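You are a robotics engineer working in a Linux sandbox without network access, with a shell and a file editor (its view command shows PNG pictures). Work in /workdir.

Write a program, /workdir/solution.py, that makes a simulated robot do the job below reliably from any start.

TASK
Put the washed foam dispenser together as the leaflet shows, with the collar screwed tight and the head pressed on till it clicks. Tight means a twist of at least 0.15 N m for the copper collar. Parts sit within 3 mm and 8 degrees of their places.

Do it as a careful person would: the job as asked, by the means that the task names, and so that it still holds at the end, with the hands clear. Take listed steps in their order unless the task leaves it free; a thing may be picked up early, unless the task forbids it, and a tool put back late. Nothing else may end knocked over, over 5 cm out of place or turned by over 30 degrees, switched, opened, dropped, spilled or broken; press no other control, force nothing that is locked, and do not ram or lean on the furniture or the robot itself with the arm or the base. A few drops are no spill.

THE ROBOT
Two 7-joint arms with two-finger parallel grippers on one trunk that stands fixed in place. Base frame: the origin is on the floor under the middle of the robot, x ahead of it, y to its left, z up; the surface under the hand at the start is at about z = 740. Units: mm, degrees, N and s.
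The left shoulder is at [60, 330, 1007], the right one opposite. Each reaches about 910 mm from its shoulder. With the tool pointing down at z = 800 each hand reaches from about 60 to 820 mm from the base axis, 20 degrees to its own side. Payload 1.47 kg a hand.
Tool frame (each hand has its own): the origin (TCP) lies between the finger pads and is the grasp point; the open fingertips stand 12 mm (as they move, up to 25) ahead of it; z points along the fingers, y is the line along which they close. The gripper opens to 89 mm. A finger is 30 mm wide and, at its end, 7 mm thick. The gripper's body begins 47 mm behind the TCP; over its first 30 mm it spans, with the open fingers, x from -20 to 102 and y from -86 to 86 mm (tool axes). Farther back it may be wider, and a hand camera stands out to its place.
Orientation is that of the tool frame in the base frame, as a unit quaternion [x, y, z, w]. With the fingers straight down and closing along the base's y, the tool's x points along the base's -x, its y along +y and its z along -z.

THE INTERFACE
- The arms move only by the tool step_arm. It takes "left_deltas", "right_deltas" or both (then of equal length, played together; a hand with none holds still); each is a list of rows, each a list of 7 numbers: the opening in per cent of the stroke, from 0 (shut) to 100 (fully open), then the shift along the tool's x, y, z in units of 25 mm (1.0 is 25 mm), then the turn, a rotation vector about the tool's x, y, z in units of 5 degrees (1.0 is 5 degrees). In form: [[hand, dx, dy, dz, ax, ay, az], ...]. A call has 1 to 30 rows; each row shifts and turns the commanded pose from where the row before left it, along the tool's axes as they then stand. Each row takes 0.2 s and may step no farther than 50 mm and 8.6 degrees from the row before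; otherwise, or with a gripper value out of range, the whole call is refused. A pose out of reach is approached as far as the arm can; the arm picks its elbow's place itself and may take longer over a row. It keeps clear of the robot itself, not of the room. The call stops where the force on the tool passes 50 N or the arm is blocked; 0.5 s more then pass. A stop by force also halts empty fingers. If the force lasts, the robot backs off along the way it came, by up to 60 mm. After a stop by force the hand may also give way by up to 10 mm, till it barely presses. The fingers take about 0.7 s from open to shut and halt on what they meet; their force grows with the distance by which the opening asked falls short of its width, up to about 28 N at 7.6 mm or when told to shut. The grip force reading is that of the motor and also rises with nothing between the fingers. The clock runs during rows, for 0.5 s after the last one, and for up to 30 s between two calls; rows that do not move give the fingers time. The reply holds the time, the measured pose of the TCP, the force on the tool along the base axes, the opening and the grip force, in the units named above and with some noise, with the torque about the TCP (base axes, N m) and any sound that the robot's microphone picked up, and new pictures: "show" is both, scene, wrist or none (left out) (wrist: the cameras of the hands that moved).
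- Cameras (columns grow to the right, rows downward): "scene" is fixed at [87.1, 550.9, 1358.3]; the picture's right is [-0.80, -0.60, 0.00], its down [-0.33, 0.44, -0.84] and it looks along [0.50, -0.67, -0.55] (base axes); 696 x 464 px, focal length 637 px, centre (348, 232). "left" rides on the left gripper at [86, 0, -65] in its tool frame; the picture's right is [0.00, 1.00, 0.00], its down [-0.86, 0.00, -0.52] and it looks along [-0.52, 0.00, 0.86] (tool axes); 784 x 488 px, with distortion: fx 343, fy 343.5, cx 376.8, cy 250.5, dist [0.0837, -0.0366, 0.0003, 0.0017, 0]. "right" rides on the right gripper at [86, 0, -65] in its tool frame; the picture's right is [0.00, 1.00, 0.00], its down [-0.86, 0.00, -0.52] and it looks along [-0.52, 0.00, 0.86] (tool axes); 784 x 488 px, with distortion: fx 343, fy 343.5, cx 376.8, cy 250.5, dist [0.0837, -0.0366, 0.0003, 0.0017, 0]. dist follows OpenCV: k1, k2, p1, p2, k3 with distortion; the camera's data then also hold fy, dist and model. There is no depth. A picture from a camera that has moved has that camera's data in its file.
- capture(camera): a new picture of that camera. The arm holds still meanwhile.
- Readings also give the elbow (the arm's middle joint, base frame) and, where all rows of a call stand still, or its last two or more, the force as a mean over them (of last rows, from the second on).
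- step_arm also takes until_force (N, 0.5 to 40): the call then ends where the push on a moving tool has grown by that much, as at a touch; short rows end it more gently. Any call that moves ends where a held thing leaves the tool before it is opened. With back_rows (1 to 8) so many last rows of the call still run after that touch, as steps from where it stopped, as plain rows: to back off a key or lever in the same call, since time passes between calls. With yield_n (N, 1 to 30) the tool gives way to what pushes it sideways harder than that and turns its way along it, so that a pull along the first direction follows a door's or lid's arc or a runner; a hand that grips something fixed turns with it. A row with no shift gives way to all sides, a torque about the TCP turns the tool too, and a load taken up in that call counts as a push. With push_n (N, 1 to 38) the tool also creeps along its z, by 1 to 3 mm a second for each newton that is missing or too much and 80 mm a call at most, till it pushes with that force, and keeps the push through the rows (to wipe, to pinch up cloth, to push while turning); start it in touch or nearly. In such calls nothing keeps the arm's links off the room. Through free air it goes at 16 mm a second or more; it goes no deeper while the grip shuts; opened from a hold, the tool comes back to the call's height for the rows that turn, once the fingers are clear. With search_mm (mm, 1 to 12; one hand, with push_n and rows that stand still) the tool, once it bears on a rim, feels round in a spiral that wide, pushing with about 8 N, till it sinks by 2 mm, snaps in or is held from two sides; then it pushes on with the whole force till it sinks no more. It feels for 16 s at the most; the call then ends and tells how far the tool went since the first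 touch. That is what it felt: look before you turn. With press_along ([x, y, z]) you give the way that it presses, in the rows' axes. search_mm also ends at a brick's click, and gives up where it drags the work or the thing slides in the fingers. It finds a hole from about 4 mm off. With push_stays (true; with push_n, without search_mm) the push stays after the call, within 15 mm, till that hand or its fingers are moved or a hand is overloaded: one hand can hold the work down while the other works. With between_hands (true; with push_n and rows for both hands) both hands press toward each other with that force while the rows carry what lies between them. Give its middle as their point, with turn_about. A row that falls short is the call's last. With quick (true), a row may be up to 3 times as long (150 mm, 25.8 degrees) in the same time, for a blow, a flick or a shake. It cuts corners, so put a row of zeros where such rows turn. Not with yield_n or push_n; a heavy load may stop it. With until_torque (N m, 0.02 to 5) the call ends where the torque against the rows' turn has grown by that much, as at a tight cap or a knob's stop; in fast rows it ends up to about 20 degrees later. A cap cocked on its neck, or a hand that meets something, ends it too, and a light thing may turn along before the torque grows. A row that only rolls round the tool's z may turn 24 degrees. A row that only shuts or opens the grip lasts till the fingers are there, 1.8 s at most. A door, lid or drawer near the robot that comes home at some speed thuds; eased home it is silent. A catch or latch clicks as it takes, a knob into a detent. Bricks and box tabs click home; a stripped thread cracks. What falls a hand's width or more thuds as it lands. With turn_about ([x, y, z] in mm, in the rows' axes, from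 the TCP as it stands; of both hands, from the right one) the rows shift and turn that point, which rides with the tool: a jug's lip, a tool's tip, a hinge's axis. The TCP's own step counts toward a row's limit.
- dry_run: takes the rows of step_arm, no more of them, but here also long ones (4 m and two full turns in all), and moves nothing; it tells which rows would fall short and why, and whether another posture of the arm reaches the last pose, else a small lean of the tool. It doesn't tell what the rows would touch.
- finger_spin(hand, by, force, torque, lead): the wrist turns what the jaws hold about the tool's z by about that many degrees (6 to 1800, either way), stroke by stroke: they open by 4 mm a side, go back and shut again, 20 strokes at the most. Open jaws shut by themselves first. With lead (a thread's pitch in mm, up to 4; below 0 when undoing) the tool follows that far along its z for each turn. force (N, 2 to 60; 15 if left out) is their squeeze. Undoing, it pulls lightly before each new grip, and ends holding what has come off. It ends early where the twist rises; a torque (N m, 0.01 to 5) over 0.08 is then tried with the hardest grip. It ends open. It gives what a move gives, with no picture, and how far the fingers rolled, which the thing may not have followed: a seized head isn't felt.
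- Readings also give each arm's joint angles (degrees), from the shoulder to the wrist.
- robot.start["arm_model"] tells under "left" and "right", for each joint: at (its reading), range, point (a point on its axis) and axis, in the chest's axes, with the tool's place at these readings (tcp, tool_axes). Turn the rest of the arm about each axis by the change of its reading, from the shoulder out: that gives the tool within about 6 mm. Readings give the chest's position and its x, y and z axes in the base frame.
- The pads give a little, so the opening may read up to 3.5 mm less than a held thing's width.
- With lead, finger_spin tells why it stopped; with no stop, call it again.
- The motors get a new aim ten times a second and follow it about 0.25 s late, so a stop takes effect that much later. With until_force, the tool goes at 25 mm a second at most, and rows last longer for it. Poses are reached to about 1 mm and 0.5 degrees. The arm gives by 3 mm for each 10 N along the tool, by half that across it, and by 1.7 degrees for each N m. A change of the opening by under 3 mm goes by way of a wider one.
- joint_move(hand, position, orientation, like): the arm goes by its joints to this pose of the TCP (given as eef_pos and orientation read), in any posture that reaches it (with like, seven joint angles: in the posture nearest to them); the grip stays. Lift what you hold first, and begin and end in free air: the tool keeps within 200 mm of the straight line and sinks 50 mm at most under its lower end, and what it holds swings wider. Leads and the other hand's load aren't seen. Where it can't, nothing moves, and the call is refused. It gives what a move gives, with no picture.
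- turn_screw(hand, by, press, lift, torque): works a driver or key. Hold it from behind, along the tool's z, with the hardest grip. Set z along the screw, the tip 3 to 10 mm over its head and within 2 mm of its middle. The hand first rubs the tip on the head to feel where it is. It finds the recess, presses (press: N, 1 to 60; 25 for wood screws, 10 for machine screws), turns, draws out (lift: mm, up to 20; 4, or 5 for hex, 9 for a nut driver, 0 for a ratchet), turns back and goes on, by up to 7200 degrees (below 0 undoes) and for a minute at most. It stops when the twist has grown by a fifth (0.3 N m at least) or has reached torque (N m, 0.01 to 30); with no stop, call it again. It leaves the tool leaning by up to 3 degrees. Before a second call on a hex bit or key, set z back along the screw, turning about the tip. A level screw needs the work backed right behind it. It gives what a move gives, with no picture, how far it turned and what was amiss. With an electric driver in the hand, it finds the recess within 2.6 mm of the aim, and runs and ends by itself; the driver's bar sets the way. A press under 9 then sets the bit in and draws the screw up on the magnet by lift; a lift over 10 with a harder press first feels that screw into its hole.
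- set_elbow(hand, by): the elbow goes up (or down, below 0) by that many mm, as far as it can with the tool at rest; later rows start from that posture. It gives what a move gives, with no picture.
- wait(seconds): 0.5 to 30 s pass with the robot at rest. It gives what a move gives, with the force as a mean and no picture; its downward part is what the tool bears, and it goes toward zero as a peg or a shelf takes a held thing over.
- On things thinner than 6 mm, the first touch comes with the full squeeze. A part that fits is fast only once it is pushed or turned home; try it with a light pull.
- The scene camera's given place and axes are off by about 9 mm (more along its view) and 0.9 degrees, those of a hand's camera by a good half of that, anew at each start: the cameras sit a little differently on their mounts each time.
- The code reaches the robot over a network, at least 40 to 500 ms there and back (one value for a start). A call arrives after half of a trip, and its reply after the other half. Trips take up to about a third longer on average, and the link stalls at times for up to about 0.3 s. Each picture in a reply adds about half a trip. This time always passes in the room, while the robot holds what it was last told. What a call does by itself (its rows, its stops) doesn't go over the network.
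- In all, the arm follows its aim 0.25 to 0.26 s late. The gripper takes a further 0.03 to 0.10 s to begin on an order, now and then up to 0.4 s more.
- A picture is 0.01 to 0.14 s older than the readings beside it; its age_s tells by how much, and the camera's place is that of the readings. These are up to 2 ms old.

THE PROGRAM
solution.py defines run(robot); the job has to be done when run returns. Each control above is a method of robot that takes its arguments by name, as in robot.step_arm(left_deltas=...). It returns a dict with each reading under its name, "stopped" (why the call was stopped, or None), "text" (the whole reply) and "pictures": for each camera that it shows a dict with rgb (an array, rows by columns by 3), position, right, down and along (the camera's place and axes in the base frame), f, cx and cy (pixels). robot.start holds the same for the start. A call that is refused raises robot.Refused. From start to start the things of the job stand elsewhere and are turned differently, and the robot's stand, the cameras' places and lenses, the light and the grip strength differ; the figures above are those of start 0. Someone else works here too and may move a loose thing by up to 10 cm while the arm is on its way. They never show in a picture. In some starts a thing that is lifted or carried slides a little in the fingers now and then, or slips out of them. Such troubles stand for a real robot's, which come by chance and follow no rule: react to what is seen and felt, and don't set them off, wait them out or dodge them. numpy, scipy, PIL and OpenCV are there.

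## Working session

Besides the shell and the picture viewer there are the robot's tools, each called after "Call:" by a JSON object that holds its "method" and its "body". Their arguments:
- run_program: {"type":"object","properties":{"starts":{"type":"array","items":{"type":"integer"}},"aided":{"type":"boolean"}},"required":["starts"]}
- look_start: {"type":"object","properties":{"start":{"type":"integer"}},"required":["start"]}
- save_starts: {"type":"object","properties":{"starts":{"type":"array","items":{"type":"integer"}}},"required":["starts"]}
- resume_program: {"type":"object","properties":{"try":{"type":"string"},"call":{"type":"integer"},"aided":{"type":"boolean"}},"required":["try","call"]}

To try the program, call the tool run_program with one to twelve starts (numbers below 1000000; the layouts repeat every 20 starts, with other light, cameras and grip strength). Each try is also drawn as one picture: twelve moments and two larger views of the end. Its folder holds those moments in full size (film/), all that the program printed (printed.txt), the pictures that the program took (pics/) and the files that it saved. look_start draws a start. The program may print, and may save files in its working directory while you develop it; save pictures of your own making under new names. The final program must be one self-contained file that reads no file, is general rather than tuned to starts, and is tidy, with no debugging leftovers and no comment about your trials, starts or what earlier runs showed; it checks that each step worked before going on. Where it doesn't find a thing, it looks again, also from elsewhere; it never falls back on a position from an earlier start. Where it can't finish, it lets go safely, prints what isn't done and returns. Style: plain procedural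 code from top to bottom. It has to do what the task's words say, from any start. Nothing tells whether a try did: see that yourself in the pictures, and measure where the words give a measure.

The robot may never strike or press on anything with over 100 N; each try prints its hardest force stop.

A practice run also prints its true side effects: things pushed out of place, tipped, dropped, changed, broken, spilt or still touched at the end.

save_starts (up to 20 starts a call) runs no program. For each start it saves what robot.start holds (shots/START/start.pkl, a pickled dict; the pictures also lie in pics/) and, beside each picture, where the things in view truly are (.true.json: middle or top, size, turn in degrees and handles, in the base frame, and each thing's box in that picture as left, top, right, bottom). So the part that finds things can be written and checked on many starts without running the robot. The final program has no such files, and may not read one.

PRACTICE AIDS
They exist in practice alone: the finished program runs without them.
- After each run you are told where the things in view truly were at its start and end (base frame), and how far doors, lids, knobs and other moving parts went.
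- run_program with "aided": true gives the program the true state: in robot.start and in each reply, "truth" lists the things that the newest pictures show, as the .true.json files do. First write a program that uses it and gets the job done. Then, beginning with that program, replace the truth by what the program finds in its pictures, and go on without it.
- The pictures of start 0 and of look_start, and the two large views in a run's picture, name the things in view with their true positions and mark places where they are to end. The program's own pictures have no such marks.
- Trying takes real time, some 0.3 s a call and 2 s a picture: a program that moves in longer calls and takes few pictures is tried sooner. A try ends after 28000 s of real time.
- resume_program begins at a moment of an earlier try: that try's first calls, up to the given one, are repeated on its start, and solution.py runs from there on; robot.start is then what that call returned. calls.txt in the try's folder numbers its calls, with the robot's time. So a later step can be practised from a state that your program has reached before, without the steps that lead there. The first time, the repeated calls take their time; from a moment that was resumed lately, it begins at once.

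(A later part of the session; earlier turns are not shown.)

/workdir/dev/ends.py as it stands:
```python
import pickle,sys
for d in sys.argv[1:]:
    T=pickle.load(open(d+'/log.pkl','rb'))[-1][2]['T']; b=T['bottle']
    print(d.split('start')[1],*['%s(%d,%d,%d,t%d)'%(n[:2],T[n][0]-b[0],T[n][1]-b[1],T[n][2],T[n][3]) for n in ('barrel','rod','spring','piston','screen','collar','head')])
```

Call:
{"method": "run_program", "body": {"starts": [97,98,99,100,101,102,103,104,105,106], "aided": true}}

```text
start 97: the program ran to its end; ended at 633 s after 279 calls; force stops 0; side effects: none; picture: runs/023_start97/film.png
truly, at the start (base frame, mm): stoneware dispenser middle [302.0, 241.0, 802.0], turned -123.0 degrees; pump barrel middle [435.0, 11.0, 764.0], turned 91.0 degrees; valve rod middle [355.0, 85.0, 778.0], turned -90.0 degrees; pump spring middle [261.0, 67.0, 758.0], turned 151.0 degrees; pump piston middle [397.0, 245.0, 763.0], turned 36.0 degrees; foam screen middle [388.0, -56.0, 756.0], turned 125.0 degrees; copper collar middle [240.0, -21.0, 756.0], turned 169.0 degrees; foamer head middle [541.0, -84.0, 757.0], turned -150.0 degrees; foam dispenser leaflet middle [641.0, 269.0, 873.0], turned -75.0 degrees; small silicone mat middle [390.0, -20.0, 753.0], turned -90.0 degrees
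truly, at the end (base frame, mm): stoneware dispenser middle [302.0, 242.0, 802.0], turned -125.0 degrees; pump piston middle [303.0, 241.0, 881.0], turned 180.0 degrees; copper collar middle [302.0, 242.0, 867.0], turned -152.0 degrees; foamer head middle [312.0, 235.0, 912.0], turned 150.0 degrees
  #279 t633 swing_between<swing_between r [ 239.2 -520.1 1059.9] F [-0.5 -0.2  0.7] T -0.02 0.0 w 88.5
END 633.1 cpu 96 MB 330

start 98: the program ran to its end; ended at 679 s after 313 calls; force stops 0; side effects: none; picture: runs/023_start98/film.png
truly, at the start (base frame, mm): stoneware dispenser middle [631.0, 211.0, 802.0], turned -59.0 degrees; pump barrel middle [585.0, 11.0, 764.0], turned 91.0 degrees; valve rod middle [505.0, 85.0, 778.0], turned -90.0 degrees; pump spring middle [470.0, 186.0, 758.0], turned -160.0 degrees; pump piston middle [404.0, 8.0, 763.0], turned -154.0 degrees; foam screen middle [420.0, 47.0, 751.0], turned 103.0 degrees; copper collar middle [420.0, -134.0, 756.0], turned 59.0 degrees; foamer head middle [660.0, -84.0, 757.0], turned -64.0 degrees; small silicone mat middle [540.0, -20.0, 753.0], turned -90.0 degrees
truly, at the end (base frame, mm): stoneware dispenser middle [630.0, 212.0, 802.0], turned -60.0 degrees; pump piston middle [630.0, 213.0, 881.0], turned 143.0 degrees; copper collar middle [630.0, 212.0, 867.0], turned -157.0 degrees; foamer head middle [632.0, 224.0, 911.0], turned -104.0 degrees
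  #313 t678 swing_between<park l [ 239.2  519.9 1059.6] F [ 0.1 -0.3 -0.2] T -0.01 0.03 w 88.8
END 678.4 cpu 112 MB 329

start 99: the program ran to its end; ended at 669 s after 283 calls; force stops 0; side effects: none; picture: runs/023_start99/film.png
truly, at the start (base frame, mm): stoneware dispenser middle [604.0, 181.0, 802.0], turned -93.0 degrees; pump barrel middle [585.0, 11.0, 764.0], turned 91.0 degrees; valve rod middle [505.0, 85.0, 778.0], turned -90.0 degrees; pump spring middle [486.0, 166.0, 758.0], turned -167.0 degrees; pump piston middle [536.0, 149.0, 763.0], turned -89.0 degrees; foam screen middle [464.0, -47.0, 756.0], turned -86.0 degrees; copper collar middle [677.0, -87.0, 756.0], turned -84.0 degrees; foamer head middle [407.0, -6.0, 757.0], turned 48.0 degrees; small silicone mat middle [540.0, -20.0, 753.0], turned -90.0 degrees
truly, at the end (base frame, mm): stoneware dispenser middle [604.0, 180.0, 802.0], turned -95.0 degrees; pump piston middle [604.0, 179.0, 881.0], turned -17.0 degrees; copper collar middle [604.0, 180.0, 867.0], turned 104.0 degrees; foamer head middle [607.0, 169.0, 912.0], turned 105.0 degrees
  #282 t668 swing_between<park l [ 239.4  519.9 1059.5] F [-0.5 -0.3  0.3] T -0.01 0.02 w 88.8
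END 668.5 cpu 95 MB 328

start 100: the program ran to its end; ended at 684 s after 282 calls; force stops 0; side effects: none; picture: runs/023_start100/film.png
truly, at the start (base frame, mm): stoneware dispenser middle [564.0, 68.0, 802.0], turned 21.0 degrees; pump barrel middle [514.0, -147.0, 764.0], turned 90.0 degrees; valve rod middle [434.0, -73.0, 778.0], turned -90.0 degrees; pump spring middle [415.0, 54.0, 758.0], turned -1.0 degrees; pump piston middle [446.0, -107.0, 768.0], turned -2.0 degrees; foam screen middle [404.0, 109.0, 751.0], turned -174.0 degrees; copper collar middle [372.0, -204.0, 759.0], turned 50.0 degrees; foamer head middle [599.0, -224.0, 757.0], turned 54.0 degrees; small silicone mat middle [469.0, -178.0, 753.0], turned -90.0 degrees
truly, at the end (base frame, mm): stoneware dispenser middle [563.0, 69.0, 802.0], turned 20.0 degrees; pump piston middle [562.0, 69.0, 881.0], turned 143.0 degrees; copper collar middle [563.0, 69.0, 867.0], turned 14.0 degrees; foamer head middle [554.0, 77.0, 911.0], turned -45.0 degrees
  #282 t684 swing_between<park l [ 240.5  520.1 1059.9] F [-0.4 -0.1 -0.6] T 0.04 -0.02 w 88.7
END 683.7 cpu 105 MB 328

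start 101: the program ran to its end; ended at 779 s after 333 calls; force stops 0; side effects: none; picture: runs/023_start101/film.png
truly, at the start (base frame, mm): stoneware dispenser middle [442.0, 207.0, 802.0], turned 70.0 degrees; pump barrel middle [473.0, 13.0, 764.0], turned 90.0 degrees; valve rod middle [393.0, 87.0, 778.0], turned -90.0 degrees; pump spring middle [503.0, 274.0, 758.0], turned -11.0 degrees; pump piston middle [577.0, 0.0, 763.0], turned 29.0 degrees; foam screen middle [353.0, -67.0, 756.0], turned 23.0 degrees; copper collar middle [588.0, -103.0, 756.0], turned 31.0 degrees; foamer head middle [395.0, -209.0, 757.0], turned -34.0 degrees; small silicone mat middle [428.0, -18.0, 753.0], turned -90.0 degrees; foam dispenser leaflet middle [704.0, 265.0, 873.0], turned -102.0 degrees
truly, at the end (base frame, mm): stoneware dispenser middle [441.0, 206.0, 802.0], turned 69.0 degrees; pump piston middle [441.0, 206.0, 881.0], turned -63.0 degrees; copper collar middle [441.0, 206.0, 867.0], turned -5.0 degrees; foamer head middle [435.0, 196.0, 911.0], turned 57.0 degrees
  #333 t779 swing_between<park l [ 239.8  520.  1060.1] F [ 0.3 -0.4 -0.3] T -0.03 0.02 w 88.4
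END 778.9 cpu 136 MB 329

start 102: the program ran to its end; ended at 877 s after 351 calls; force stops 0; side effects: none; picture: runs/023_start102/film.png
truly, at the start (base frame, mm): stoneware dispenser middle [466.0, 134.0, 802.0], turned -154.0 degrees; pump barrel middle [442.0, -41.0, 764.0], turned 90.0 degrees; valve rod middle [363.0, 34.0, 778.0], turned -91.0 degrees; pump spring middle [402.0, -1.0, 763.0], turned -172.0 degrees; pump piston middle [348.0, 203.0, 763.0], turned 23.0 degrees; foam screen middle [501.0, -77.0, 751.0], turned -106.0 degrees; copper collar middle [301.0, 108.0, 756.0], turned -101.0 degrees; foamer head middle [272.0, -15.0, 757.0], turned -69.0 degrees; foam dispenser leaflet middle [668.0, 72.0, 873.0], turned -104.0 degrees; small silicone mat middle [397.0, -72.0, 753.0], turned -91.0 degrees
truly, at the end (base frame, mm): stoneware dispenser middle [466.0, 134.0, 802.0], turned -154.0 degrees; pump barrel middle [466.0, 134.0, 814.0], turned -30.0 degrees; valve rod middle [466.0, 134.0, 845.0], turned -101.0 degrees; pump piston middle [359.0, 181.0, 751.0], turned 30.0 degrees; foam screen middle [501.0, -77.0, 751.0], turned -106.0 degrees; copper collar middle [301.0, 108.0, 756.0], turned -101.0 degrees; foamer head middle [272.0, -15.0, 757.0], turned -69.0 degrees
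  #351 t876 swing_between<park r [ 239.3 -520.8 1060.3] F [-0.8 -0.2 -1.1] T -0.01 -0.01 w 88.5
END 876.5 cpu 242 MB 326

start 103: the program ran to its end; ended at 582 s after 281 calls; force stops 0; side effects: none; picture: runs/023_start103/film.png
truly, at the start (base frame, mm): stoneware dispenser middle [493.0, 94.0, 802.0], turned 126.0 degrees; pump barrel middle [435.0, -89.0, 764.0], turned 90.0 degrees; valve rod middle [355.0, -15.0, 778.0], turned -90.0 degrees; pump spring middle [365.0, 204.0, 758.0], turned -7.0 degrees; pump piston middle [349.0, 157.0, 763.0], turned -62.0 degrees; foam screen middle [353.0, -328.0, 751.0], turned 151.0 degrees; copper collar middle [307.0, -151.0, 761.0], turned 180.0 degrees; foamer head middle [457.0, -307.0, 757.0], turned 24.0 degrees; small silicone mat middle [390.0, -120.0, 753.0], turned -90.0 degrees; foam dispenser leaflet middle [664.0, 94.0, 873.0], turned -92.0 degrees
truly, at the end (base frame, mm): stoneware dispenser middle [493.0, 93.0, 802.0], turned 124.0 degrees; pump piston middle [493.0, 94.0, 881.0], turned 100.0 degrees; copper collar middle [493.0, 93.0, 867.0], turned 144.0 degrees; foamer head middle [496.0, 105.0, 912.0], turned -105.0 degrees
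  #281 t582 swing_between<swing_between r [ 240.8 -519.9 1060.2] F [-0.1 -0.7  0.3] T 0.02 0.0 w 88.7
END 582.4 cpu 99 MB 328

start 104: the program ran to its end; ended at 591 s after 279 calls; force stops 0; side effects: none; picture: runs/023_start104/film.png
truly, at the start (base frame, mm): stoneware dispenser middle [576.0, 154.0, 802.0], turned 80.0 degrees; pump barrel middle [545.0, -87.0, 764.0], turned 91.0 degrees; valve rod middle [464.0, -14.0, 778.0], turned -89.0 degrees; pump spring middle [635.0, -63.0, 758.0], turned -45.0 degrees; pump piston middle [379.0, -121.0, 763.0], turned 157.0 degrees; foam screen middle [388.0, 15.0, 751.0], turned 105.0 degrees; copper collar middle [361.0, -214.0, 756.0], turned -15.0 degrees; foamer head middle [456.0, -304.0, 757.0], turned 41.0 degrees; small silicone mat middle [501.0, -119.0, 753.0], turned -89.0 degrees
truly, at the end (base frame, mm): stoneware dispenser middle [577.0, 151.0, 802.0], turned 89.0 degrees; pump piston middle [576.0, 151.0, 881.0], turned 47.0 degrees; copper collar middle [577.0, 151.0, 867.0], turned -116.0 degrees; foamer head middle [579.0, 162.0, 911.0], turned -103.0 degrees
  #279 t591 swing_between<park l [ 239.3  519.8 1059.7] F [ 0.4  0.4 -0.1] T 0.02 0.0 w 88.7
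END 591.4 cpu 99 MB 328

start 105: the program ran to its end; ended at 673 s after 287 calls; force stops 0; side effects: none; picture: runs/023_start105/film.png
truly, at the start (base frame, mm): stoneware dispenser middle [485.0, 259.0, 802.0], turned 164.0 degrees; pump barrel middle [419.0, 13.0, 764.0], turned 92.0 degrees; valve rod middle [337.0, 85.0, 778.0], turned -88.0 degrees; pump spring middle [493.0, 99.0, 758.0], turned -83.0 degrees; pump piston middle [520.0, -118.0, 763.0], turned -105.0 degrees; foam screen middle [435.0, 124.0, 745.0], turned 13.0 degrees; copper collar middle [406.0, -170.0, 759.0], turned 104.0 degrees; foamer head middle [347.0, 191.0, 757.0], turned 166.0 degrees; small silicone mat middle [375.0, -19.0, 753.0], turned -88.0 degrees; foam dispenser leaflet middle [669.0, 249.0, 873.0], turned -91.0 degrees
truly, at the end (base frame, mm): stoneware dispenser middle [488.0, 259.0, 802.0], turned 162.0 degrees; pump piston middle [488.0, 258.0, 881.0], turned 136.0 degrees; copper collar middle [488.0, 259.0, 867.0], turned -64.0 degrees; foamer head middle [498.0, 252.0, 912.0], turned 148.0 degrees
  #287 t673 swing_between<park l [ 239.6  519.6 1060.1] F [ 0.  1. -1.] T 0.01 0.02 w 89.0
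END 672.9 cpu 107 MB 329

start 106: the program ran to its end; ended at 651 s after 282 calls; force stops 0; side effects: none; picture: runs/023_start106/film.png
truly, at the start (base frame, mm): stoneware dispenser middle [414.0, 168.0, 802.0], turned -83.0 degrees; pump barrel middle [493.0, -43.0, 764.0], turned 97.0 degrees; valve rod middle [405.0, 21.0, 778.0], turned -83.0 degrees; pump spring middle [537.0, 161.0, 758.0], turned 63.0 degrees; pump piston middle [533.0, 46.0, 766.0], turned 96.0 degrees; foam screen middle [612.0, -174.0, 751.0], turned 47.0 degrees; copper collar middle [484.0, -165.0, 761.0], turned -95.0 degrees; foamer head middle [375.0, 91.0, 757.0], turned -177.0 degrees; small silicone mat middle [452.0, -79.0, 753.0], turned -83.0 degrees
truly, at the end (base frame, mm): stoneware dispenser middle [415.0, 166.0, 802.0], turned -84.0 degrees; pump piston middle [414.0, 166.0, 881.0], turned 17.0 degrees; copper collar middle [415.0, 166.0, 867.0], turned 138.0 degrees; foamer head middle [417.0, 177.0, 912.0], turned -105.0 degrees
  #282 t650 swing_between<park l [ 239.8  519.6 1060.1] F [-0.4 -0.6 -0.1] T 0.01 -0.01 w 88.2
END 650.4 cpu 103 MB 327
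```

```bash
cd /workdir; python3 dev/story.py runs/023_start102 runs/023_start104 runs/023_start101; python3 dev/ends.py runs/023_*; cat runs/023_start102/printed.txt | tail -30
```

```text
102 |ba =-0.1 |ro =0.95 |sp =0 |pi-MISS#99 |pi SLIP#127 thud |pi down#159 |pi down#192 |pi down#225 |pi down#259 |pi down#293 |pi down#326 Not done: piston, screen, collar, head (the piston can't be 
104 |ba =1.05 |ro =-1.1 |sp =0 |pi =-0.5 |sc =-0.4 |co s B#161(0,0,t0,y12) =1.13 11t t! T! T! =-8.5 |he =1.15 snap DONE
101 |ba =0.43 SLIP#53 |ro-MISS#53 |ro =0.44 |sp =0 |pi =-1.0 |sc =0.08 |co-MISS#179 |co =0.42 11t t! T! T! =-9.0 |he =2.42 snap DONE
100 ba(0,-1,814,t0) ro(0,0,845,t0) sp(0,-1,840,t0) pi(-1,0,881,t1) sc(-1,0,902,t5) co(0,0,867,t0) he(-9,8,911,t2)
101 ba(0,0,814,t0) ro(0,0,845,t1) sp(0,2,840,t0) pi(0,0,881,t1) sc(-1,0,902,t3) co(0,0,867,t0) he(-6,-10,911,t1)
102 ba(0,0,814,t0) ro(0,0,845,t0) sp(0,0,840,t0) pi(-107,47,751,t98) sc(35,-211,751,t0) co(-165,-26,756,t0) he(-194,-149,757,t0)
103 ba(0,1,814,t0) ro(0,0,845,t0) sp(0,1,840,t0) pi(0,1,881,t0) sc(0,1,902,t3) co(0,0,867,t0) he(3,12,912,t1)
104 ba(-1,0,814,t0) ro(-1,0,845,t0) sp(-1,0,840,t0) pi(-1,0,881,t0) sc(0,0,902,t3) co(0,0,867,t0) he(2,11,911,t1)
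105 ba(0,-1,814,t0) ro(0,-1,845,t0) sp(0,-1,840,t0) pi(0,-1,881,t0) sc(0,0,902,t4) co(0,0,867,t0) he(10,-7,912,t0)
106 ba(-1,0,814,t0) ro(-1,0,845,t0) sp(-1,0,840,t0) pi(-1,0,881,t0) sc(-1,0,902,t4) co(0,0,867,t0) he(2,11,912,t1)
97 ba(0,-1,814,t0) ro(1,-1,845,t0) sp(1,-1,840,t0) pi(1,-1,881,t0) sc(1,-1,902,t2) co(0,0,867,t0) he(10,-7,912,t1)
98 ba(0,0,814,t0) ro(-1,1,845,t0) sp(0,0,840,t0) pi(0,1,881,t0) sc(-1,1,902,t3) co(0,0,867,t0) he(2,12,911,t0)
99 ba(0,0,814,t0) ro(0,0,845,t1) sp(0,-1,840,t1) pi(0,-1,881,t1) sc(1,-1,902,t3) co(0,0,867,t0) he(3,-11,912,t0)
  #351 t876 swing_between<park r [ 239.3 -520.8 1060.3] F [-0.8 -0.2 -1.1] T -0.01 -0.01 w 88.5
END 876.5 cpu 242 MB 326
```

```bash
cd /workdir; cat src/h_job.py
```

```text
# ------------------------------------------------------------------ knowing where things are

SURE = 0.29  # the least sureness of a match that is acted on


def tilt_of(pose):
    return between(pose[:3, 2], Z)


def standing_axes(name, foot):
    """The ways that a standing part's axis can point: up, or away from the mat where it rests on its edge."""
    local, radius = apply(inverse(WHERE["mat"]), foot)[:2], bounds(name)[0, 1, 0]
    away = WHERE["mat"][:3, :2] @ (local - np.clip(local, -MAT_HALF, MAT_HALF))
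    axes = [] if 2 < length(away) < radius - 2 else [Z]
    if 0 < length(away) < radius + 2:
        axes.append(Z + unit(away) * MAT_THICK / (radius + length(away)))
    return axes


def settled(name, pose):
    """The pose as the ground under it would have it, where that differs by no more than a fit's noise."""
    centre, axis = apply(pose, middle(name)), pose[:3, 2]
    upward = min(standing_axes(name, pose[:3, 3]) if name in SEATS else [Z], key=lambda way: between(way, axis))
    if between(upward, axis) < 9:
        return about(centre, swing(axis, upward)) @ pose
    if name in ALIKE_AT_BOTH_ENDS and abs(tilt_of(pose) - 90) < 8 and abs(hovering(name, pose)) < 3:
        flat = about(centre, swing(axis, axis * (1, 1, 0))) @ pose
        return shift(-Z * hovering(name, flat)) @ flat
    return pose


def locate(names, views):
    """Notes where these things lie in the pictures; returns those that don't show."""
    missing = []
    for name in [name for name in RESTS if name in names]:
        pose, sure = find(name, views, WHERE.get(name))
        if sure > SURE:
            WHERE[name] = settled(name, pose)
        else:
            missing.append(name)
    return missing


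def search(robot, names):
    """Looks for missing things from one set of places after another."""
    for aside in (130, -70, 60):
        names = names and locate(names, survey(robot, aside))
    if names:
        raise RuntimeError("can't find the " + " and the ".join(names))


def find_bottle(robot, done, views):
    """Finds the bottle anew, and with it the parts that are in it."""
    if not follow_bottle(views, done):
        before, inside = WHERE["bottle"], {name: WHERE.pop(name) for name in done}
        try:
            search(robot, locate(["bottle"], views))
        finally:
            WHERE["bottle"][2, 3] = ground(WHERE["bottle"][:3, 3])
            WHERE.update({name: shift((WHERE["bottle"] - before)[:3, 3]) @ pose for name, pose in inside.items()})


def level_cameras():
    """Slides the cameras along the tools till the things that stand are as high as table and mat put them."""
    feet = [WHERE[name][:3, 3] for name in ("bottle", *SEATS) if tilt_of(WHERE[name]) < 1]
    error = np.median([foot[2] - ground(foot) for foot in feet])
    for hand in HANDS:
        MOUNT[hand] = shift(error * np.array([0, -0.52, 0.86])) @ MOUNT[hand]
    for name in SEATS:
        WHERE[name] = shift(-Z * error) @ WHERE[name]
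    WHERE["bottle"][2, 3] = ground(WHERE["bottle"][:3, 3])


def first_look(robot):
    views = list(LAST_VIEW.values()) + survey(robot)
    balance(views)
    find_leaflet(calibrate(views), views)
    search(robot, locate(list(RESTS), views))
    level_cameras()
    flipped = apply(inverse(WHERE["mat"]), WHERE["rod"][:3, 3])[1] < 0
    WHERE["stands"] = WHERE["mat"] @ turn(Z * 180 * flipped)


def slid(name, views, slack=3):
    """A resting thing's pose, fitted along the table only, and how sure that is."""
    pose, edges = fit(name, WHERE[name], views, (slack, slack, 0, 0, 0, 0), np.eye(4))
    return pose, edges.mean() * colour_match(name, pose, views)


def still_there(name, views):
    """A thing's pose in these pictures, or None if it isn't where it was."""
    pose, sure = slid(name, views)
    return pose if sure > 0.22 and length((pose - WHERE[name])[:3, 3]) < 5 else None


# ------------------------------------------------------------------ choosing a grasp

AWKWARD = 25  # the cost from which a part is rather put down and gripped anew
SEATED = 4  # how near its seat a part has to be
HOVER = 22  # how high a part is brought in over the bottle
BARREL_DIPPED = 62  # the height of the barrel's foot when only its slim end is in the neck


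def seat(name, height=None):
    """The pose of a part on the bottle's axis: where it belongs, or with its foot at a height over the bottle's."""
    return shift(WHERE["bottle"][:3, 3] + Z * (SEATS[name][0] if height is None else height))


def level(pose):
    """How high a pose is over the bottle's foot."""
    return pose[2, 3] - WHERE["bottle"][2, 3]


def grasps(name):
    """Ways to hold a part: a cost, the tool's pose in the part's frame and the width gripped."""
    for (reach, width, end), lean in itertools.product(GRIPS[name], (0, 20, -20, 35, -35, 45, -45, 55, -55, 90, -90)):
        way, tip = np.sign(lean), fingertip(width)
        if abs(lean) == 90:
            exits = [(-15 * way, tip - depth, short(depth, 6, 3)) for depth in (9, 6, 3.5, 2)]
        else:
            exits = [(x * way, tip, (x / 8) ** 2) for x in ((0, -6, 5, 8, 10.5) if lean else (0,))]
        for x, z, cost in exits:
            yield cost + (lean / 45) ** 2, shift(Z * reach) @ turn(X * end) @ turn(Y * lean) @ shift([-x, 0, -z]), width


def spout_cost(grasp, width):
    """What the spout adds to a grasp of the head: the pads close across it on the cap, and along it on the neck."""
    by_neck = width < 25
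    askew = abs(grasp[int(by_neck), 1])
    room = hand_gaps(shift(Z * 2000) @ grasp, width, balls(skin("head") + Z * 2000))[0]
    return np.inf if askew > 0.75 or room < -0.5 or by_neck and tilt_of(WHERE["head"]) < 45 else (askew / 0.6) ** 2


def pick_options(name, grasp, width):
    """The turns of a grasp about the part's axis that come from above, each with its cost."""
    uphill = bearing(WHERE[name][2, :2])
    for spin in range(0, 360, 15):
        turned = turn(Z * (uphill + spin)) @ grasp
        pose = WHERE[name] @ turned
        if pose[2, 2] < -0.5 and abs(pose[2, 1]) < 0.25:
            yield 3 * (1 + pose[2, 2]) + (pose[2, 1] / 0.2) ** 2 + (spout_cost(turned, width) if name == "head" else 0), pose


def times_tried(pose):
    return sum(length((pose - old)[:3, 3]) < 30 and abs(pose - old)[:3, :3].max() < 0.45 for old in TRIED)


def release_height(name, grasp, width, obstacles):
    """How far over its seat a part has to be let go for the fingers to stay clear, or None."""
    for height in range(SEATS[name][2] + 1):
        ends, rest = hand_gaps(shift(Z * height) @ seat(name) @ grasp, width, obstacles)
        if ends > 1.2 and rest > 4:
            return height
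    return None


def free_spots(name):
    """Clear places on the table that both hands reach, the best first."""
    spots = grid(range(300, 561, 20), range(-160, 241, 20), [TABLE])
    room = cdist(spots[:, :2], things(name, "mat")[:, :2]).min(1)
    edge = (abs(apply(inverse(WHERE["mat"]), spots)[:, :2]) - MAT_HALF).max(1)
    spots[:, 2] = MAT_THICK * (edge < 0)
    nearest = min(WHERE["mat"][0, 3] - 60, WHERE["bottle"][0, 3])
    cost = short(room, 75, 15) + short(abs(edge), 40, 8) + short(spots[:, 0], nearest, 5) + length(spots - (400, 60, 0)) / 100
    return spots[np.argsort(cost)]


def plan_end(name, hand, grasp, width, spot, obstacles):
    """The best (cost, tool pose, joints) for letting go: over the seat, or at a spot of the table if one is given."""
    if spot is None:
        height = release_height(name, grasp, width, obstacles)
        ends = [] if height is None else [(height / 25, seat(name, SEATS[name][0] + height + 5))]
        rise = max(45, SEATS[name][1] + HOVER - SEATS[name][0] - (height or 0))
    else:
        rests = [resting(name, tilt, -bearing(grasp[:3, 2]), 0) for tilt in {tilt for tilt, _ in RESTS[name] if tilt < 100}]
        ends = [(tilt_of(rest) / 15 + (rest[2, 3] - TABLE) / 10, shift(spot) @ rest) for rest in rests]
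        rise = 45
    options = [(cost, about(apply(end, middle(name)), turn(Z * spin)) @ end @ grasp)
               for cost, end in ends if (end @ grasp)[2, 2] < 0.2 for spin in range(0, 360, 15)]
    return easiest(hand, options, width + 8, obstacles, Z * rise)


def plan(name, spot=None):
    """The best way to take a part to its seat, or to a spot of the table if one is given."""
    best = {"cost": np.inf}
    obstacles = {hand: np.r_[things(name), arm_parked(OTHER[hand])] for hand in HANDS}
    for (cost, grasp, width), hand in itertools.product(sorted(grasps(name), key=lambda option: option[0]), HANDS):
        if cost >= best["cost"]:
            break
        options = [(effort + 2 * times_tried(pose), pose) for effort, pose in pick_options(name, grasp, width)]
        for gape in (width + 18, width + 7):
            effort, pick, joints = easiest(hand, options, gape, obstacles[hand], Z * 60)
            if effort < np.inf:
                break
            cost += 1
        if cost + effort < best["cost"]:
            grasp = inverse(WHERE[name]) @ pick
            cost += effort + plan_end(name, hand, grasp, width, spot, obstacles[hand])[0]
            if cost < best["cost"]:
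                best = {"cost": cost, "hand": hand, "grasp": grasp, "width": width, "gape": gape, "joints": joints}
    return best


# ------------------------------------------------------------------ carrying a part to its seat


def holding(hand, width):
    """Whether the fingers stand as wide as the part; a part that has left them is forgotten."""
    if abs(opening(hand) - width) > 3.6:
        HELD.pop(hand, None)
    return hand in HELD


def held_pose(hand):
    return AIM[hand] @ HELD[hand][1]


def pick_up(robot, name, way, confirmed):
    """Grips and lifts a part; tells whether the hand has it. A place that isn't confirmed must show the part."""
    hand = way["hand"]
    park(robot, OTHER[hand])
    travel(robot, hand, shift(Z * 55) @ WHERE[name] @ way["grasp"], way["joints"])
    pose = still_there(name, [look(robot, hand)])
    if pose is not None:
        WHERE[name] = (WHERE[name] + pose) / 2
    elif not confirmed:
        return False
    in_bottle = length((WHERE[name] - WHERE["bottle"])[:2, 3]) < 25
    rise = max(60, in_bottle * (SEATS[name][1] + HOVER - level(WHERE[name])))
    set_jaws(robot, hand, way["gape"])
    if not glide(robot, hand, WHERE[name] @ way["grasp"], until_force=3):
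        lift(robot, hand, 0.7)
    if reached(hand, WHERE[name] @ way["grasp"]):
        set_jaws(robot, hand, 0)
        HELD[hand] = (name, inverse(way["grasp"]))
    if holding(hand, way["width"]):
        del WHERE[name]
    else:
        set_jaws(robot, hand, way["gape"])
    lift(robot, hand, rise, stride=12)
    return holding(hand, way["width"])


def let_go(robot, hand):
    """Opens the fingers a little and draws the hand up; from the head first back, as a finger may be under its spout."""
    name, width = HELD[hand][0], opening(hand)
    WHERE[name] = held_pose(hand)
    del HELD[hand]
    set_jaws(robot, hand, 44 if name == "head" else width + 10)
    if name == "head":
        glide(robot, hand, AIM[hand] @ shift(-Z * 35), until_force=4)
    lift(robot, hand, 45, stride=12)
    set_jaws(robot, hand, max(58, width + 10))


def put_down(robot, hand, width):
    """Sets the held part on a clear spot of the table."""
    name, within = HELD[hand]
    park(robot, OTHER[hand])
    for spot in free_spots(name)[:40]:
        _, goal, joints = plan_end(name, hand, inverse(within), width, spot, np.r_[things(), arm_now(OTHER[hand])])
        if goal is not None:
            travel(robot, hand, shift(Z * 45) @ goal, joints)
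            if holding(hand, width):
                glide(robot, hand, shift(-Z * 2) @ goal, stride=2, until_force=2)
                let_go(robot, hand)
            return
    raise RuntimeError(f"there is no place to put the {name} down")


def follow_bottle(views, done):
    """Notes where the bottle stands now, with the parts in it; tells whether that is about where it was."""
    pose = WHERE["bottle"]
    for slack in (6, 4, 2):
        pose, edges = sighted("bottle", pose, views, slack, standing=True)
    step = (pose - WHERE["bottle"])[:3, 3]
    if edges.mean() * colour_match("bottle", pose, views) < SURE - 0.05 * (length(step[:2]) < 3):
        return False
    WHERE.update({name: shift(step * (1, 1, 0)) @ WHERE[name] for name in ("bottle", *done)})
    return True


def measure_held(hand, views):
    """Measures the held part against what it goes into or over; it has slid or tipped only where that fits much better."""
    name = HELD[hand][0]
    pose, edges = sighted(name, held_pose(hand), views, 2)
    for slack, lean in ((6, 0), (4, 6)):
        moved, better = sighted(name, pose, views, slack, lean)
        if better.mean() > edges.mean() + 0.08:
            pose, edges = moved, better
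    errors = []
    for host in HOSTS[name]:
        mouth, _ = sighted(host, WHERE[host], views, 1.5, floor=WHERE["bottle"][2, 3] + (90 if host == "bottle" else 120))
        errors.append((mouth - WHERE[host])[:3, 3])
    HELD[hand] = (name, inverse(AIM[hand]) @ shift(-np.mean(errors, axis=0)) @ pose)


def plumb(hand, foot):
    """The tool's pose that holds the part upright with its foot at this place."""
    part = held_pose(hand)
    return shift(foot) @ swing(part[:3, 2], Z) @ shift(-part[:3, 3]) @ AIM[hand]


def carry(robot, hand, width, done):
    """Takes the held part over the bottle and the other camera beside it; returns their pictures, or None."""
    name, within = HELD[hand]
    for _ in range(3):
        park(robot, OTHER[hand])
        cost, end, joints = plan_end(name, hand, inverse(within), width, None, np.r_[things(), arm_now(OTHER[hand])])
        if cost > AWKWARD:
            return None
        travel(robot, hand, shift(Z * (SEATS[name][1] + HOVER - level(end @ within))) @ end, joints)
        if not holding(hand, width):
            return None
        axis = apply(seat(name, SEATS[name][1]), grid([0], [0], (3, 12, 22, 30)))
        views = [look(robot, hand)]
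        way_down = [arm_at(hand, pose, 58, posture(hand, pose, joints)[0])
                    for pose in np.linspace(shift(Z * 25) @ AIM[hand], shift(-Z * 10) @ end, 5)]
        views.append(look_at(robot, OTHER[hand], axis, name, views, 35, 230 if name == "barrel" else 190, way_down))
        if follow_bottle(views, done):
            return views if holding(hand, width) else None
        park(robot, OTHER[hand])
        find_bottle(robot, done, survey(robot))
    return None


def lower(robot, hand, width):
    """Lowers the held part into its seat, feeling round for the opening where it bears on a rim."""
    name, within = HELD[hand]
    height = release_height(name, inverse(within), width, things())
    depth = SEATS[name][0] + (SEATS[name][2] if height is None else height)
    for spiral in (0, 2, 3, 4):
        if spiral:
            play(robot, hand, [row(hand)] * 5, AIM[hand], push_n=3, search_mm=spiral, press_along=(-AIM[hand][2, :3]).tolist())
            AIM[hand] = tool(hand)
        if holding(hand, width) and level(held_pose(hand)) > depth + 1.5:
            lift(robot, hand, depth - level(held_pose(hand)), stride=2, until_force=6)
        if not holding(hand, width) or level(held_pose(hand)) < SEATS[name][0] + SEATS[name][2] + 2.5:
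            return hand in HELD
    return False


def insert(robot, hand, width, done, views):
    """Lines the held part up under both cameras, twice over, and lowers it; tells whether it went in."""
    name = HELD[hand][0]
    close = BARREL_DIPPED if name == "barrel" else SEATS[name][1] + 8
    for attempt in range(6):
        measure_held(hand, views)
        glide(robot, hand, plumb(hand, seat(name, close)[:3, 3]), stride=10, until_force=3)
        if attempt % 2:
            if lower(robot, hand, width):
                return True
            lift(robot, hand, close - level(held_pose(hand)) if hand in HELD else 0, stride=8)
        views = [look(robot, side) for side in HANDS]
        if not holding(hand, width) or not follow_bottle(views, done):
            break
    lift(robot, hand, SEATS[name][1] + HOVER - level(held_pose(hand)) if hand in HELD else 70, stride=12)
    return False


def side_views(robot, name):
    """A picture by each hand of the place where a part goes."""
    views, axis = [], apply(seat(name, SEATS[name][1]), grid([0], [0], (3, 20)))
    for hand in HANDS:
        views.append(look_at(robot, hand, axis, name, views, 30, 220))
    return views


def grooves(view, points, step):
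    """How much these points lie in dark lines, against their neighbours a step to either side."""
    before, here, after = (sample(tones(view), project(view, points + way * step))[:, 0] for way in (-1, 0, 1))
    return np.maximum(0, (before + after) / 2 - here).mean() + 0.002


def coil_seen(robot):
    """Looks down into the barrel, where the spring shows as lines across the rod and a bare rod as lines along it."""
    hand = min(HANDS, key=lambda side: length(shoulder(side) - WHERE["barrel"][:3, 3]))
    park(robot, OTHER[hand])
    view = look_at(robot, hand, apply(WHERE["barrel"], ring(5, 125, 12)), "spring", elevation=74, distance=170)
    barrel, _ = fit("barrel", WHERE["barrel"], [view], (1, 1, 0, 0, 0, 0))
    facing = shift(barrel[:3, 3]) @ turn(Z * bearing((camera(view) - barrel)[:3, 3]))
    across = grooves(view, apply(facing, grid([5], np.linspace(-2.5, 2.5, 11), range(94, 109))), Z * 4)
    along = grooves(view, apply(facing, grid([5], np.linspace(-5, 5, 21), range(90, 101))), facing[:3, 1])
    return across > along / 2


def on_bottle(robot, name, done, views):
    """Looks for a part on the bottle and notes its pose; returns how far it is over its seat, or None."""
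    heading = turn(Z * bearing(WHERE.setdefault(name, seat(name))[:3, 0]))
    followed = follow_bottle(views, done)
    del WHERE[name]
    if not followed:
        return None
    matches, lean = [], 3 * (name == "head")
    for height in range({"spring": 15, "collar": -10, "head": -10}.get(name, 0), 56, 5):
        pose, edges = sighted(name, shift(Z * height) @ seat(name) @ heading, views, 1.5, lean, WHERE["bottle"][2, 3] + 100)
        matches.append((pose, edges * colour_match(name, pose, views)))
    pose, edges = max(matches, key=lambda match: np.sum(match[1] - SURE))
    if edges.mean() > SURE + 0.12 * (name in ("rod", "spring")):
        height = level(pose) - SEATS[name][0]
    elif name == "spring" and coil_seen(robot):
        height = 0
    else:
        return None
    WHERE[name] = seat(name) @ heading if abs(height) < SEATED else pose
    return height


def inspect(robot, name, done, views):
    """A part's height over its seat, or None if it is on the table.

    Where these pictures don't show it on the bottle, the bottle and all loose parts are found anew.
    """
    height = on_bottle(robot, name, done, views) if views else None
    if height is None:
        views = survey(robot)
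        find_bottle(robot, done, views)
        if name in locate([part for part in SEATS if part not in done], views):
            height = on_bottle(robot, name, done, side_views(robot, name))
            search(robot, [name] * (height is None))
    return height


def choose_way(name):
    """The plan that takes a part to its seat, or else to a spot where it can be gripped better."""
    ends = [WHERE[name]]
    if name in ALIKE_AT_BOTH_ENDS and tilt_of(WHERE[name]) > 45:
        ends.append(WHERE[name] @ about(middle(name), turn(X * 180)))
        ends.sort(key=lambda pose: length((pose - WHERE["mat"])[:3, 3]))
    for spot, end in itertools.product((None, free_spots(name)[0]), ends):
        WHERE[name] = end
        way = plan(name, spot)
        if way["cost"] < (AWKWARD if spot is None else np.inf):
            return dict(way, direct=spot is None)
    return None


def transfer(robot, name, way, confirmed, done):
    """Takes a part to its seat once; returns the pictures after letting go there, if it got so far."""
    hand, width = way["hand"], way["width"]
    TRIED.append(WHERE[name] @ way["grasp"])
    with contextlib.suppress(RuntimeError):
        if pick_up(robot, name, way, confirmed) and way["direct"]:
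            views = carry(robot, hand, width, done)
            if views and insert(robot, hand, width, done, views):
                let_go(robot, hand)
                return [look(robot, side) for side in HANDS]
    if holding(hand, width):
        put_down(robot, hand, width)
    return None


def bring(robot, name, done):
    """Gets a part into its seat, starting over wherever it is moved, dropped or caught."""
    confirmed = False
    for _ in range(8):
        way, place = choose_way(name), apply(WHERE[name], middle(name))
        height = inspect(robot, name, done, way and transfer(robot, name, way, confirmed, done))
        if height is not None and height < SEATED:
            return
        confirmed = length(apply(WHERE[name], middle(name)) - place) < 3
    raise RuntimeError(f"the {name} can't be gripped or won't go in")
```

```bash
cd /workdir; cat dev/lg.sh; grep -n -i -E "plan|way|truth|piston" runs/023_start102/debug.txt | cut -c1-210 | sed -n 1,90p
```

```text
#!/bin/sh
# lg.sh run from to : compact log lines between two call numbers
awk -v a=$2 -v b=$3 '/^  #/{n=substr($1,2)+0} n>=a && n<=b' runs/$1/debug.txt | sed 's/  */ /g; s/\[ /[/g; s/ \]/]/g' | cut -c1-${4:-230}
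1:  #1 t4 swing_between<park r [ 239.5 -520.3 1059.6] F [ 0.6 -0.5  0. ] T 0.03 -0.01 w 88.6 | bottle(466,134,802,0,-154) barrel(442,-41,764,90,90) rod(363,34,778,0) spring(402,-1,763,0) piston(348,203,763,0) s
23:FIND (piston None) -> (<[348.4 202.5 739.6] z[-0.1  0.2 57.3]> 0.54) 
28:PLAN (barrel None) -> {cost:2.94 hand:right grasp:<[-17.   0. 124.] z[ 40.5  -0.  -40.5]> width:38.40 gape:56.40} 
61:PLAN (rod None) -> {cost:1.40 hand:left grasp:<[ 5.7 -6.2 76.3] z[-13.3  14.4 -53.8]> width:8 gape:26} 
99:PLAN (spring None) -> {cost:1.24 hand:right grasp:<[ 0.   0.  47.9] z[ -0.   -0.  -57.3]> width:12.40 gape:30.40} 
138:PLAN (piston None) -> {cost:0.00 hand:right grasp:<[ 0.  0. 54.] z[  0.   -0.  -57.3]> width:16 gape:34} 
142:  #98 t236 swing_between<pick_up r [349.1 201.9 848.7] F [-1.1  0.5  0. ] T 0.01 -0.02 w 58.3 | piston(309,259,763,0)
144:SLID (piston) -> (<[346.3 203.3 739.6] z[-0.   0.  57.3]> 0.00) 
145:PICK_UP (piston False) -> False 
168:FIND (piston <[348.4 202.6 739.6] z[-0.   0.  57.3]>) -> (<[309.7 258.1 739.8] z[-0.6 -0.1 57.3]> 0.53) 
172:PLAN (piston None) -> {cost:0.00 hand:right grasp:<[ 0.  0. 54.] z[ -0.   -0.  -57.3]> width:16 gape:34} 
175:SLID (piston) -> (<[309.4 258.  739.8] z[-0.  -0.  57.3]> 0.57) 
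178:  #125 t295 set_jaws<pick_up r [309.4 256.9 794.5] F [-0.4  0.3  0.2] T 0.02 0.0 w 16.1 | piston(308,258,764,0)
179:  #126 t297 lift<pick_up r [309.7 258.6 854.1] F [-0.2  0.  -0.7] T 0.02 -0.02 w 16.1 | piston(309,259,823,0)
180:PICK_UP (piston False) -> True 
181:  #127 t301 swing_between<carry r [ 344.4  168.3 1005.9] F [ 0.  -0.3  1.4] T -0.01 0.03 w 0.0 heard: thud stopped (right hand): the held thing left the tool | piston(411,200,751,98,85)
204:FIND (piston None) -> (<[388.3 201.3 754.9] z[56.5 -4.6 -8.1]> 0.69) 
208:PLAN (piston None) -> {cost:inf} 
209:PLAN (piston [360. 180.   0.]) -> {cost:10.21 hand:right grasp:<[-20.4  -0.3  -0.3] z[46.9  0.6 32.9]> width:26 gape:44} 
213:SLID (piston) -> (<[387.9 201.5 754.9] z[56.5 -4.6 -8.1]> 0.58) 
217:  #155 t374 lift<pick_up r [391.1 202.  835.2] F [0.5 0.1 0. ] T 0.0 0.05 w 25.5 | piston(412,200,812,98,85)
218:PICK_UP (piston False) -> True 
219:  #156 t376 swing_between<put_down r [390.5 201.4 904.8] F [0.4 0.4 0.7] T 0.0 -0.01 w 25.5 | piston(412,200,881,98,85)
220:  #157 t378 swing_between<put_down r [349.6 197.8 890. ] F [-1.   0.1  0. ] T 0.03 -0.01 w 25.5 | piston(360,179,866,98,30)
221:  #158 t379 swing_between<put_down r [350.  197.4 819.5] F [ 0.2 -0.5 -0.6] T 0.01 0.02 w 25.5 | piston(361,179,796,98,30)
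222:  #159 t385 put_down<transfer r [348.7 198.3 774.3] F [ 0.2 -0.4  1.2] T 0.0 0.04 w 25.5 stopped in row 26 (right hand): FORCE | piston(360,180,751,98,30)
248:FIND (piston <[348.4 200.2 754.1] z[ 28.4 -49.1  -8. ]>) -> (<[348.4 199.5 753.4] z[ 28.4 -49.3  -6.8]> 0.65) 
252:PLAN (piston None) -> {cost:inf} 
253:PLAN (piston [360. 180.   0.]) -> {cost:10.54 hand:right grasp:<[-20.4  -0.4  -0.3] z[46.9  1.  32.9]> width:26 gape:44} 
257:SLID (piston) -> (<[348.1 199.5 753.4] z[ 28.4 -49.3  -6.8]> 0.70) 
260:  #189 t463 set_jaws<pick_up r [348.9 197.9 774.5] F [0.1 0.  0. ] T 0.0 0.04 w 25.8 | piston(359,179,751,98,30)
261:  #190 t466 lift<pick_up r [348.6 197.4 834. ] F [-0.5  0.9 -0.2] T 0.03 0.0 w 25.8 | piston(359,179,811,98,30)
262:PICK_UP (piston False) -> True 
263:  #191 t467 swing_between<put_down r [350.2 198.2 820.9] F [-0.2  0.3  0.7] T -0.01 -0.04 w 25.8 | piston(361,180,797,99,30)
264:  #192 t473 put_down<transfer r [349.4 199.  777. ] F [0.4 0.1 0.1] T 0.02 -0.01 w 25.8 stopped in row 24 (right hand): FORCE | piston(359,181,753,103,30)
265:  #193 t474 set_jaws<let_go r [349.4 199.  777. ] F [-0.2  0.6  0. ] T -0.03 -0.02 w 35.6 | piston(360,180,751,98,30)
290:FIND (piston <[348.4 200.2 756.8] z[ 28.4 -49.1  -8. ]>) -> (<[348.7 199.9 754.1] z[ 28.1 -49.4  -7.2]> 0.64) 
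294:PLAN (piston None) -> {cost:inf} 
295:PLAN (piston [360. 180.   0.]) -> {cost:10.42 hand:right grasp:<[-20.4  -0.   -0.3] z[46.9  0.  32.9]> width:26 gape:44} 
299:SLID (piston) -> (<[348.5 199.2 754.1] z[ 28.1 -49.4  -7.2]> 0.57) 
302:  #222 t549 set_jaws<pick_up r [350.3 198.1 774.8] F [-2.  -0.1 -0.9] T -0.03 0.01 w 25.5 | piston(361,180,751,98,29)
303:  #223 t552 lift<pick_up r [349.8 197.7 834.1] F [0.6 1.1 0.2] T -0.03 0.02 w 25.5 | piston(360,180,810,98,29)
304:PICK_UP (piston True) -> True 
305:  #224 t553 swing_between<put_down r [349.6 198.8 820.2] F [ 0.4  0.1 -0.6] T -0.01 0.0 w 25.5 | piston(359,182,796,102,30)
306:  #225 t558 put_down<transfer r [349.8 198.3 776.3] F [ 0.4 -0.4  0.3] T 0.02 -0.03 w 25.5 stopped in row 25 (right hand): FORCE | piston(360,181,752,101,30)
307:  #226 t560 set_jaws<let_go r [349.8 198.5 776.6] F [ 0.7  0.5 -0.2] T 0.02 0.0 w 35.5 | piston(359,182,751,98,30)
332:FIND (piston <[348.4 200.2 756.1] z[ 28.4 -49.1  -8. ]>) -> (<[348.  201.1 753.4] z[ 28.8 -49.1  -6.9]> 0.64) 
336:PLAN (piston None) -> {cost:inf} 
337:PLAN (piston [360. 180.   0.]) -> {cost:12.01 hand:right grasp:<[-18.9   0.   -1. ] z[57.3 -0.   0. ]> width:26 gape:44} 
341:SLID (piston) -> (<[347.6 201.2 753.4] z[ 28.8 -49.1  -6.9]> 0.55) 
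344:  #255 t636 set_jaws<pick_up r [348.1 199.3 772.7] F [-0.4  0.8 -0.4] T 0.01 0.02 w 25.6 | piston(359,181,751,98,30)
345:  #256 t638 lift<pick_up r [347.7 199.9 832.3] F [-0.2 -0.7  0.3] T -0.01 -0.01 w 25.6 | piston(358,182,810,98,30)
346:PICK_UP (piston True) -> True 
347:  #257 t641 swing_between<put_down r [339.2 174.2 887.8] F [-0.3  0.4 -0.3] T 0.01 0.02 w 25.2 | piston(359,180,866,103,105)
348:  #258 t642 swing_between<put_down r [339.7 173.8 818.8] F [ 0.6 -0.2  0.1] T 0.05 0.0 w 25.2 | piston(360,179,797,103,105)
349:  #259 t648 put_down<transfer r [339.7 174.9 774.7] F [-0.1 -0.5 -0.5] T 0.01 0.0 w 25.2 stopped in row 25 (right hand): FORCE | piston(360,180,753,103,105)
350:  #260 t649 set_jaws<let_go r [339.7 174.8 774.7] F [-0.5 -0.6  0.3] T 0.01 0.01 w 35.7 | piston(360,180,751,98,104)
375:FIND (piston <[337.5 174.  755.9] z[54.8 14.7 -8. ]>) -> (<[337.9 174.  753.6] z[54.9 14.4 -7.8]> 0.60) 
379:PLAN (piston None) -> {cost:inf} 
380:PLAN (piston [360. 180.   0.]) -> {cost:11.31 hand:right grasp:<[-23.2  -0.8   3.8] z[46.9  1.6 32.9]> width:26 gape:44} 
384:SLID (piston) -> (<[337.7 174.1 753.6] z[54.9 14.4 -7.8]> 0.59) 
387:  #289 t723 set_jaws<pick_up r [343.9 175.6 777.8] F [ 0.7 -0.1  0. ] T -0.04 -0.01 w 25.3 | piston(361,180,751,98,104)
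388:  #290 t725 lift<pick_up r [344.8 175.6 836.4] F [-0.4 -0.1 -0.1] T 0.03 0.0 w 25.3 | piston(361,180,803,108,105)
389:PICK_UP (piston True) -> True 
390:  #291 t727 swing_between<put_down r [305.2 165.4 916.9] F [ 0.1  0.3 -0.7] T 0.02 -0.01 w 25.3 | piston(321,169,884,108,105)
391:  #292 t729 swing_between<put_down r [352.  194.4 821.5] F [0.1 0.5 0.8] T 0.0 0.04 w 25.3 | piston(360,180,788,108,30)
392:  #293 t734 put_down<transfer r [351.8 194.9 787.5] F [-0.2 -1.   0.2] T 0.0 -0.03 w 25.3 stopped in row 20 (right hand): FORCE | piston(360,180,754,108,30)
393:  #294 t735 set_jaws<let_go r [351.9 194.9 787.5] F [ 0.4 -0.3  0.1] T 0.0 0.02 w 35.8 | piston(361,179,751,98,30)
418:FIND (piston <[348.4 200.2 765. ] z[ 28.4 -49.1  -8. ]>) -> (<[349.6 198.5 754.2] z[ 28.5 -49.1  -8. ]> 0.66) 
422:PLAN (piston None) -> {cost:inf} 
423:PLAN (piston [360. 180.   0.]) -> {cost:12.24 hand:right grasp:<[-20.3  -0.7  -0.3] z[46.9  1.6 32.9]> width:26 gape:44} 
427:SLID (piston) -> (<[349.6 198.1 754.2] z[ 28.5 -49.1  -8. ]> 0.54) 
430:  #323 t811 set_jaws<pick_up r [350.9 195.8 774.8] F [0.8 0.  0.9] T 0.01 0.0 w 25.6 | piston(361,178,751,98,30)
431:  #324 t814 lift<pick_up r [350.3 196.3 833.7] F [ 0.1 -0.2 -0.4] T 0.02 0.01 w 25.6 | piston(360,179,810,98,30)
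432:PICK_UP (piston True) -> True 
433:  #325 t815 swing_between<put_down r [349.6 198.6 819.9] F [ 1.  -0.2 -0.7] T 0.01 0.02 w 25.6 | piston(360,181,796,98,30)
434:  #326 t821 put_down<transfer r [349.1 198.7 774.6] F [0.1 0.4 0.1] T 0.0 -0.02 w 25.6 stopped in row 25 (right hand): FORCE | piston(359,181,751,98,30)
460:FIND (piston <[348.4 200.2 754.4] z[ 28.4 -49.1  -8. ]>) -> (<[347.4 200.6 753.9] z[ 28.3 -49.2  -7.6]> 0.66) 
464:Not done: piston, screen, collar, head (the piston can't be gripped or won't go in).
```

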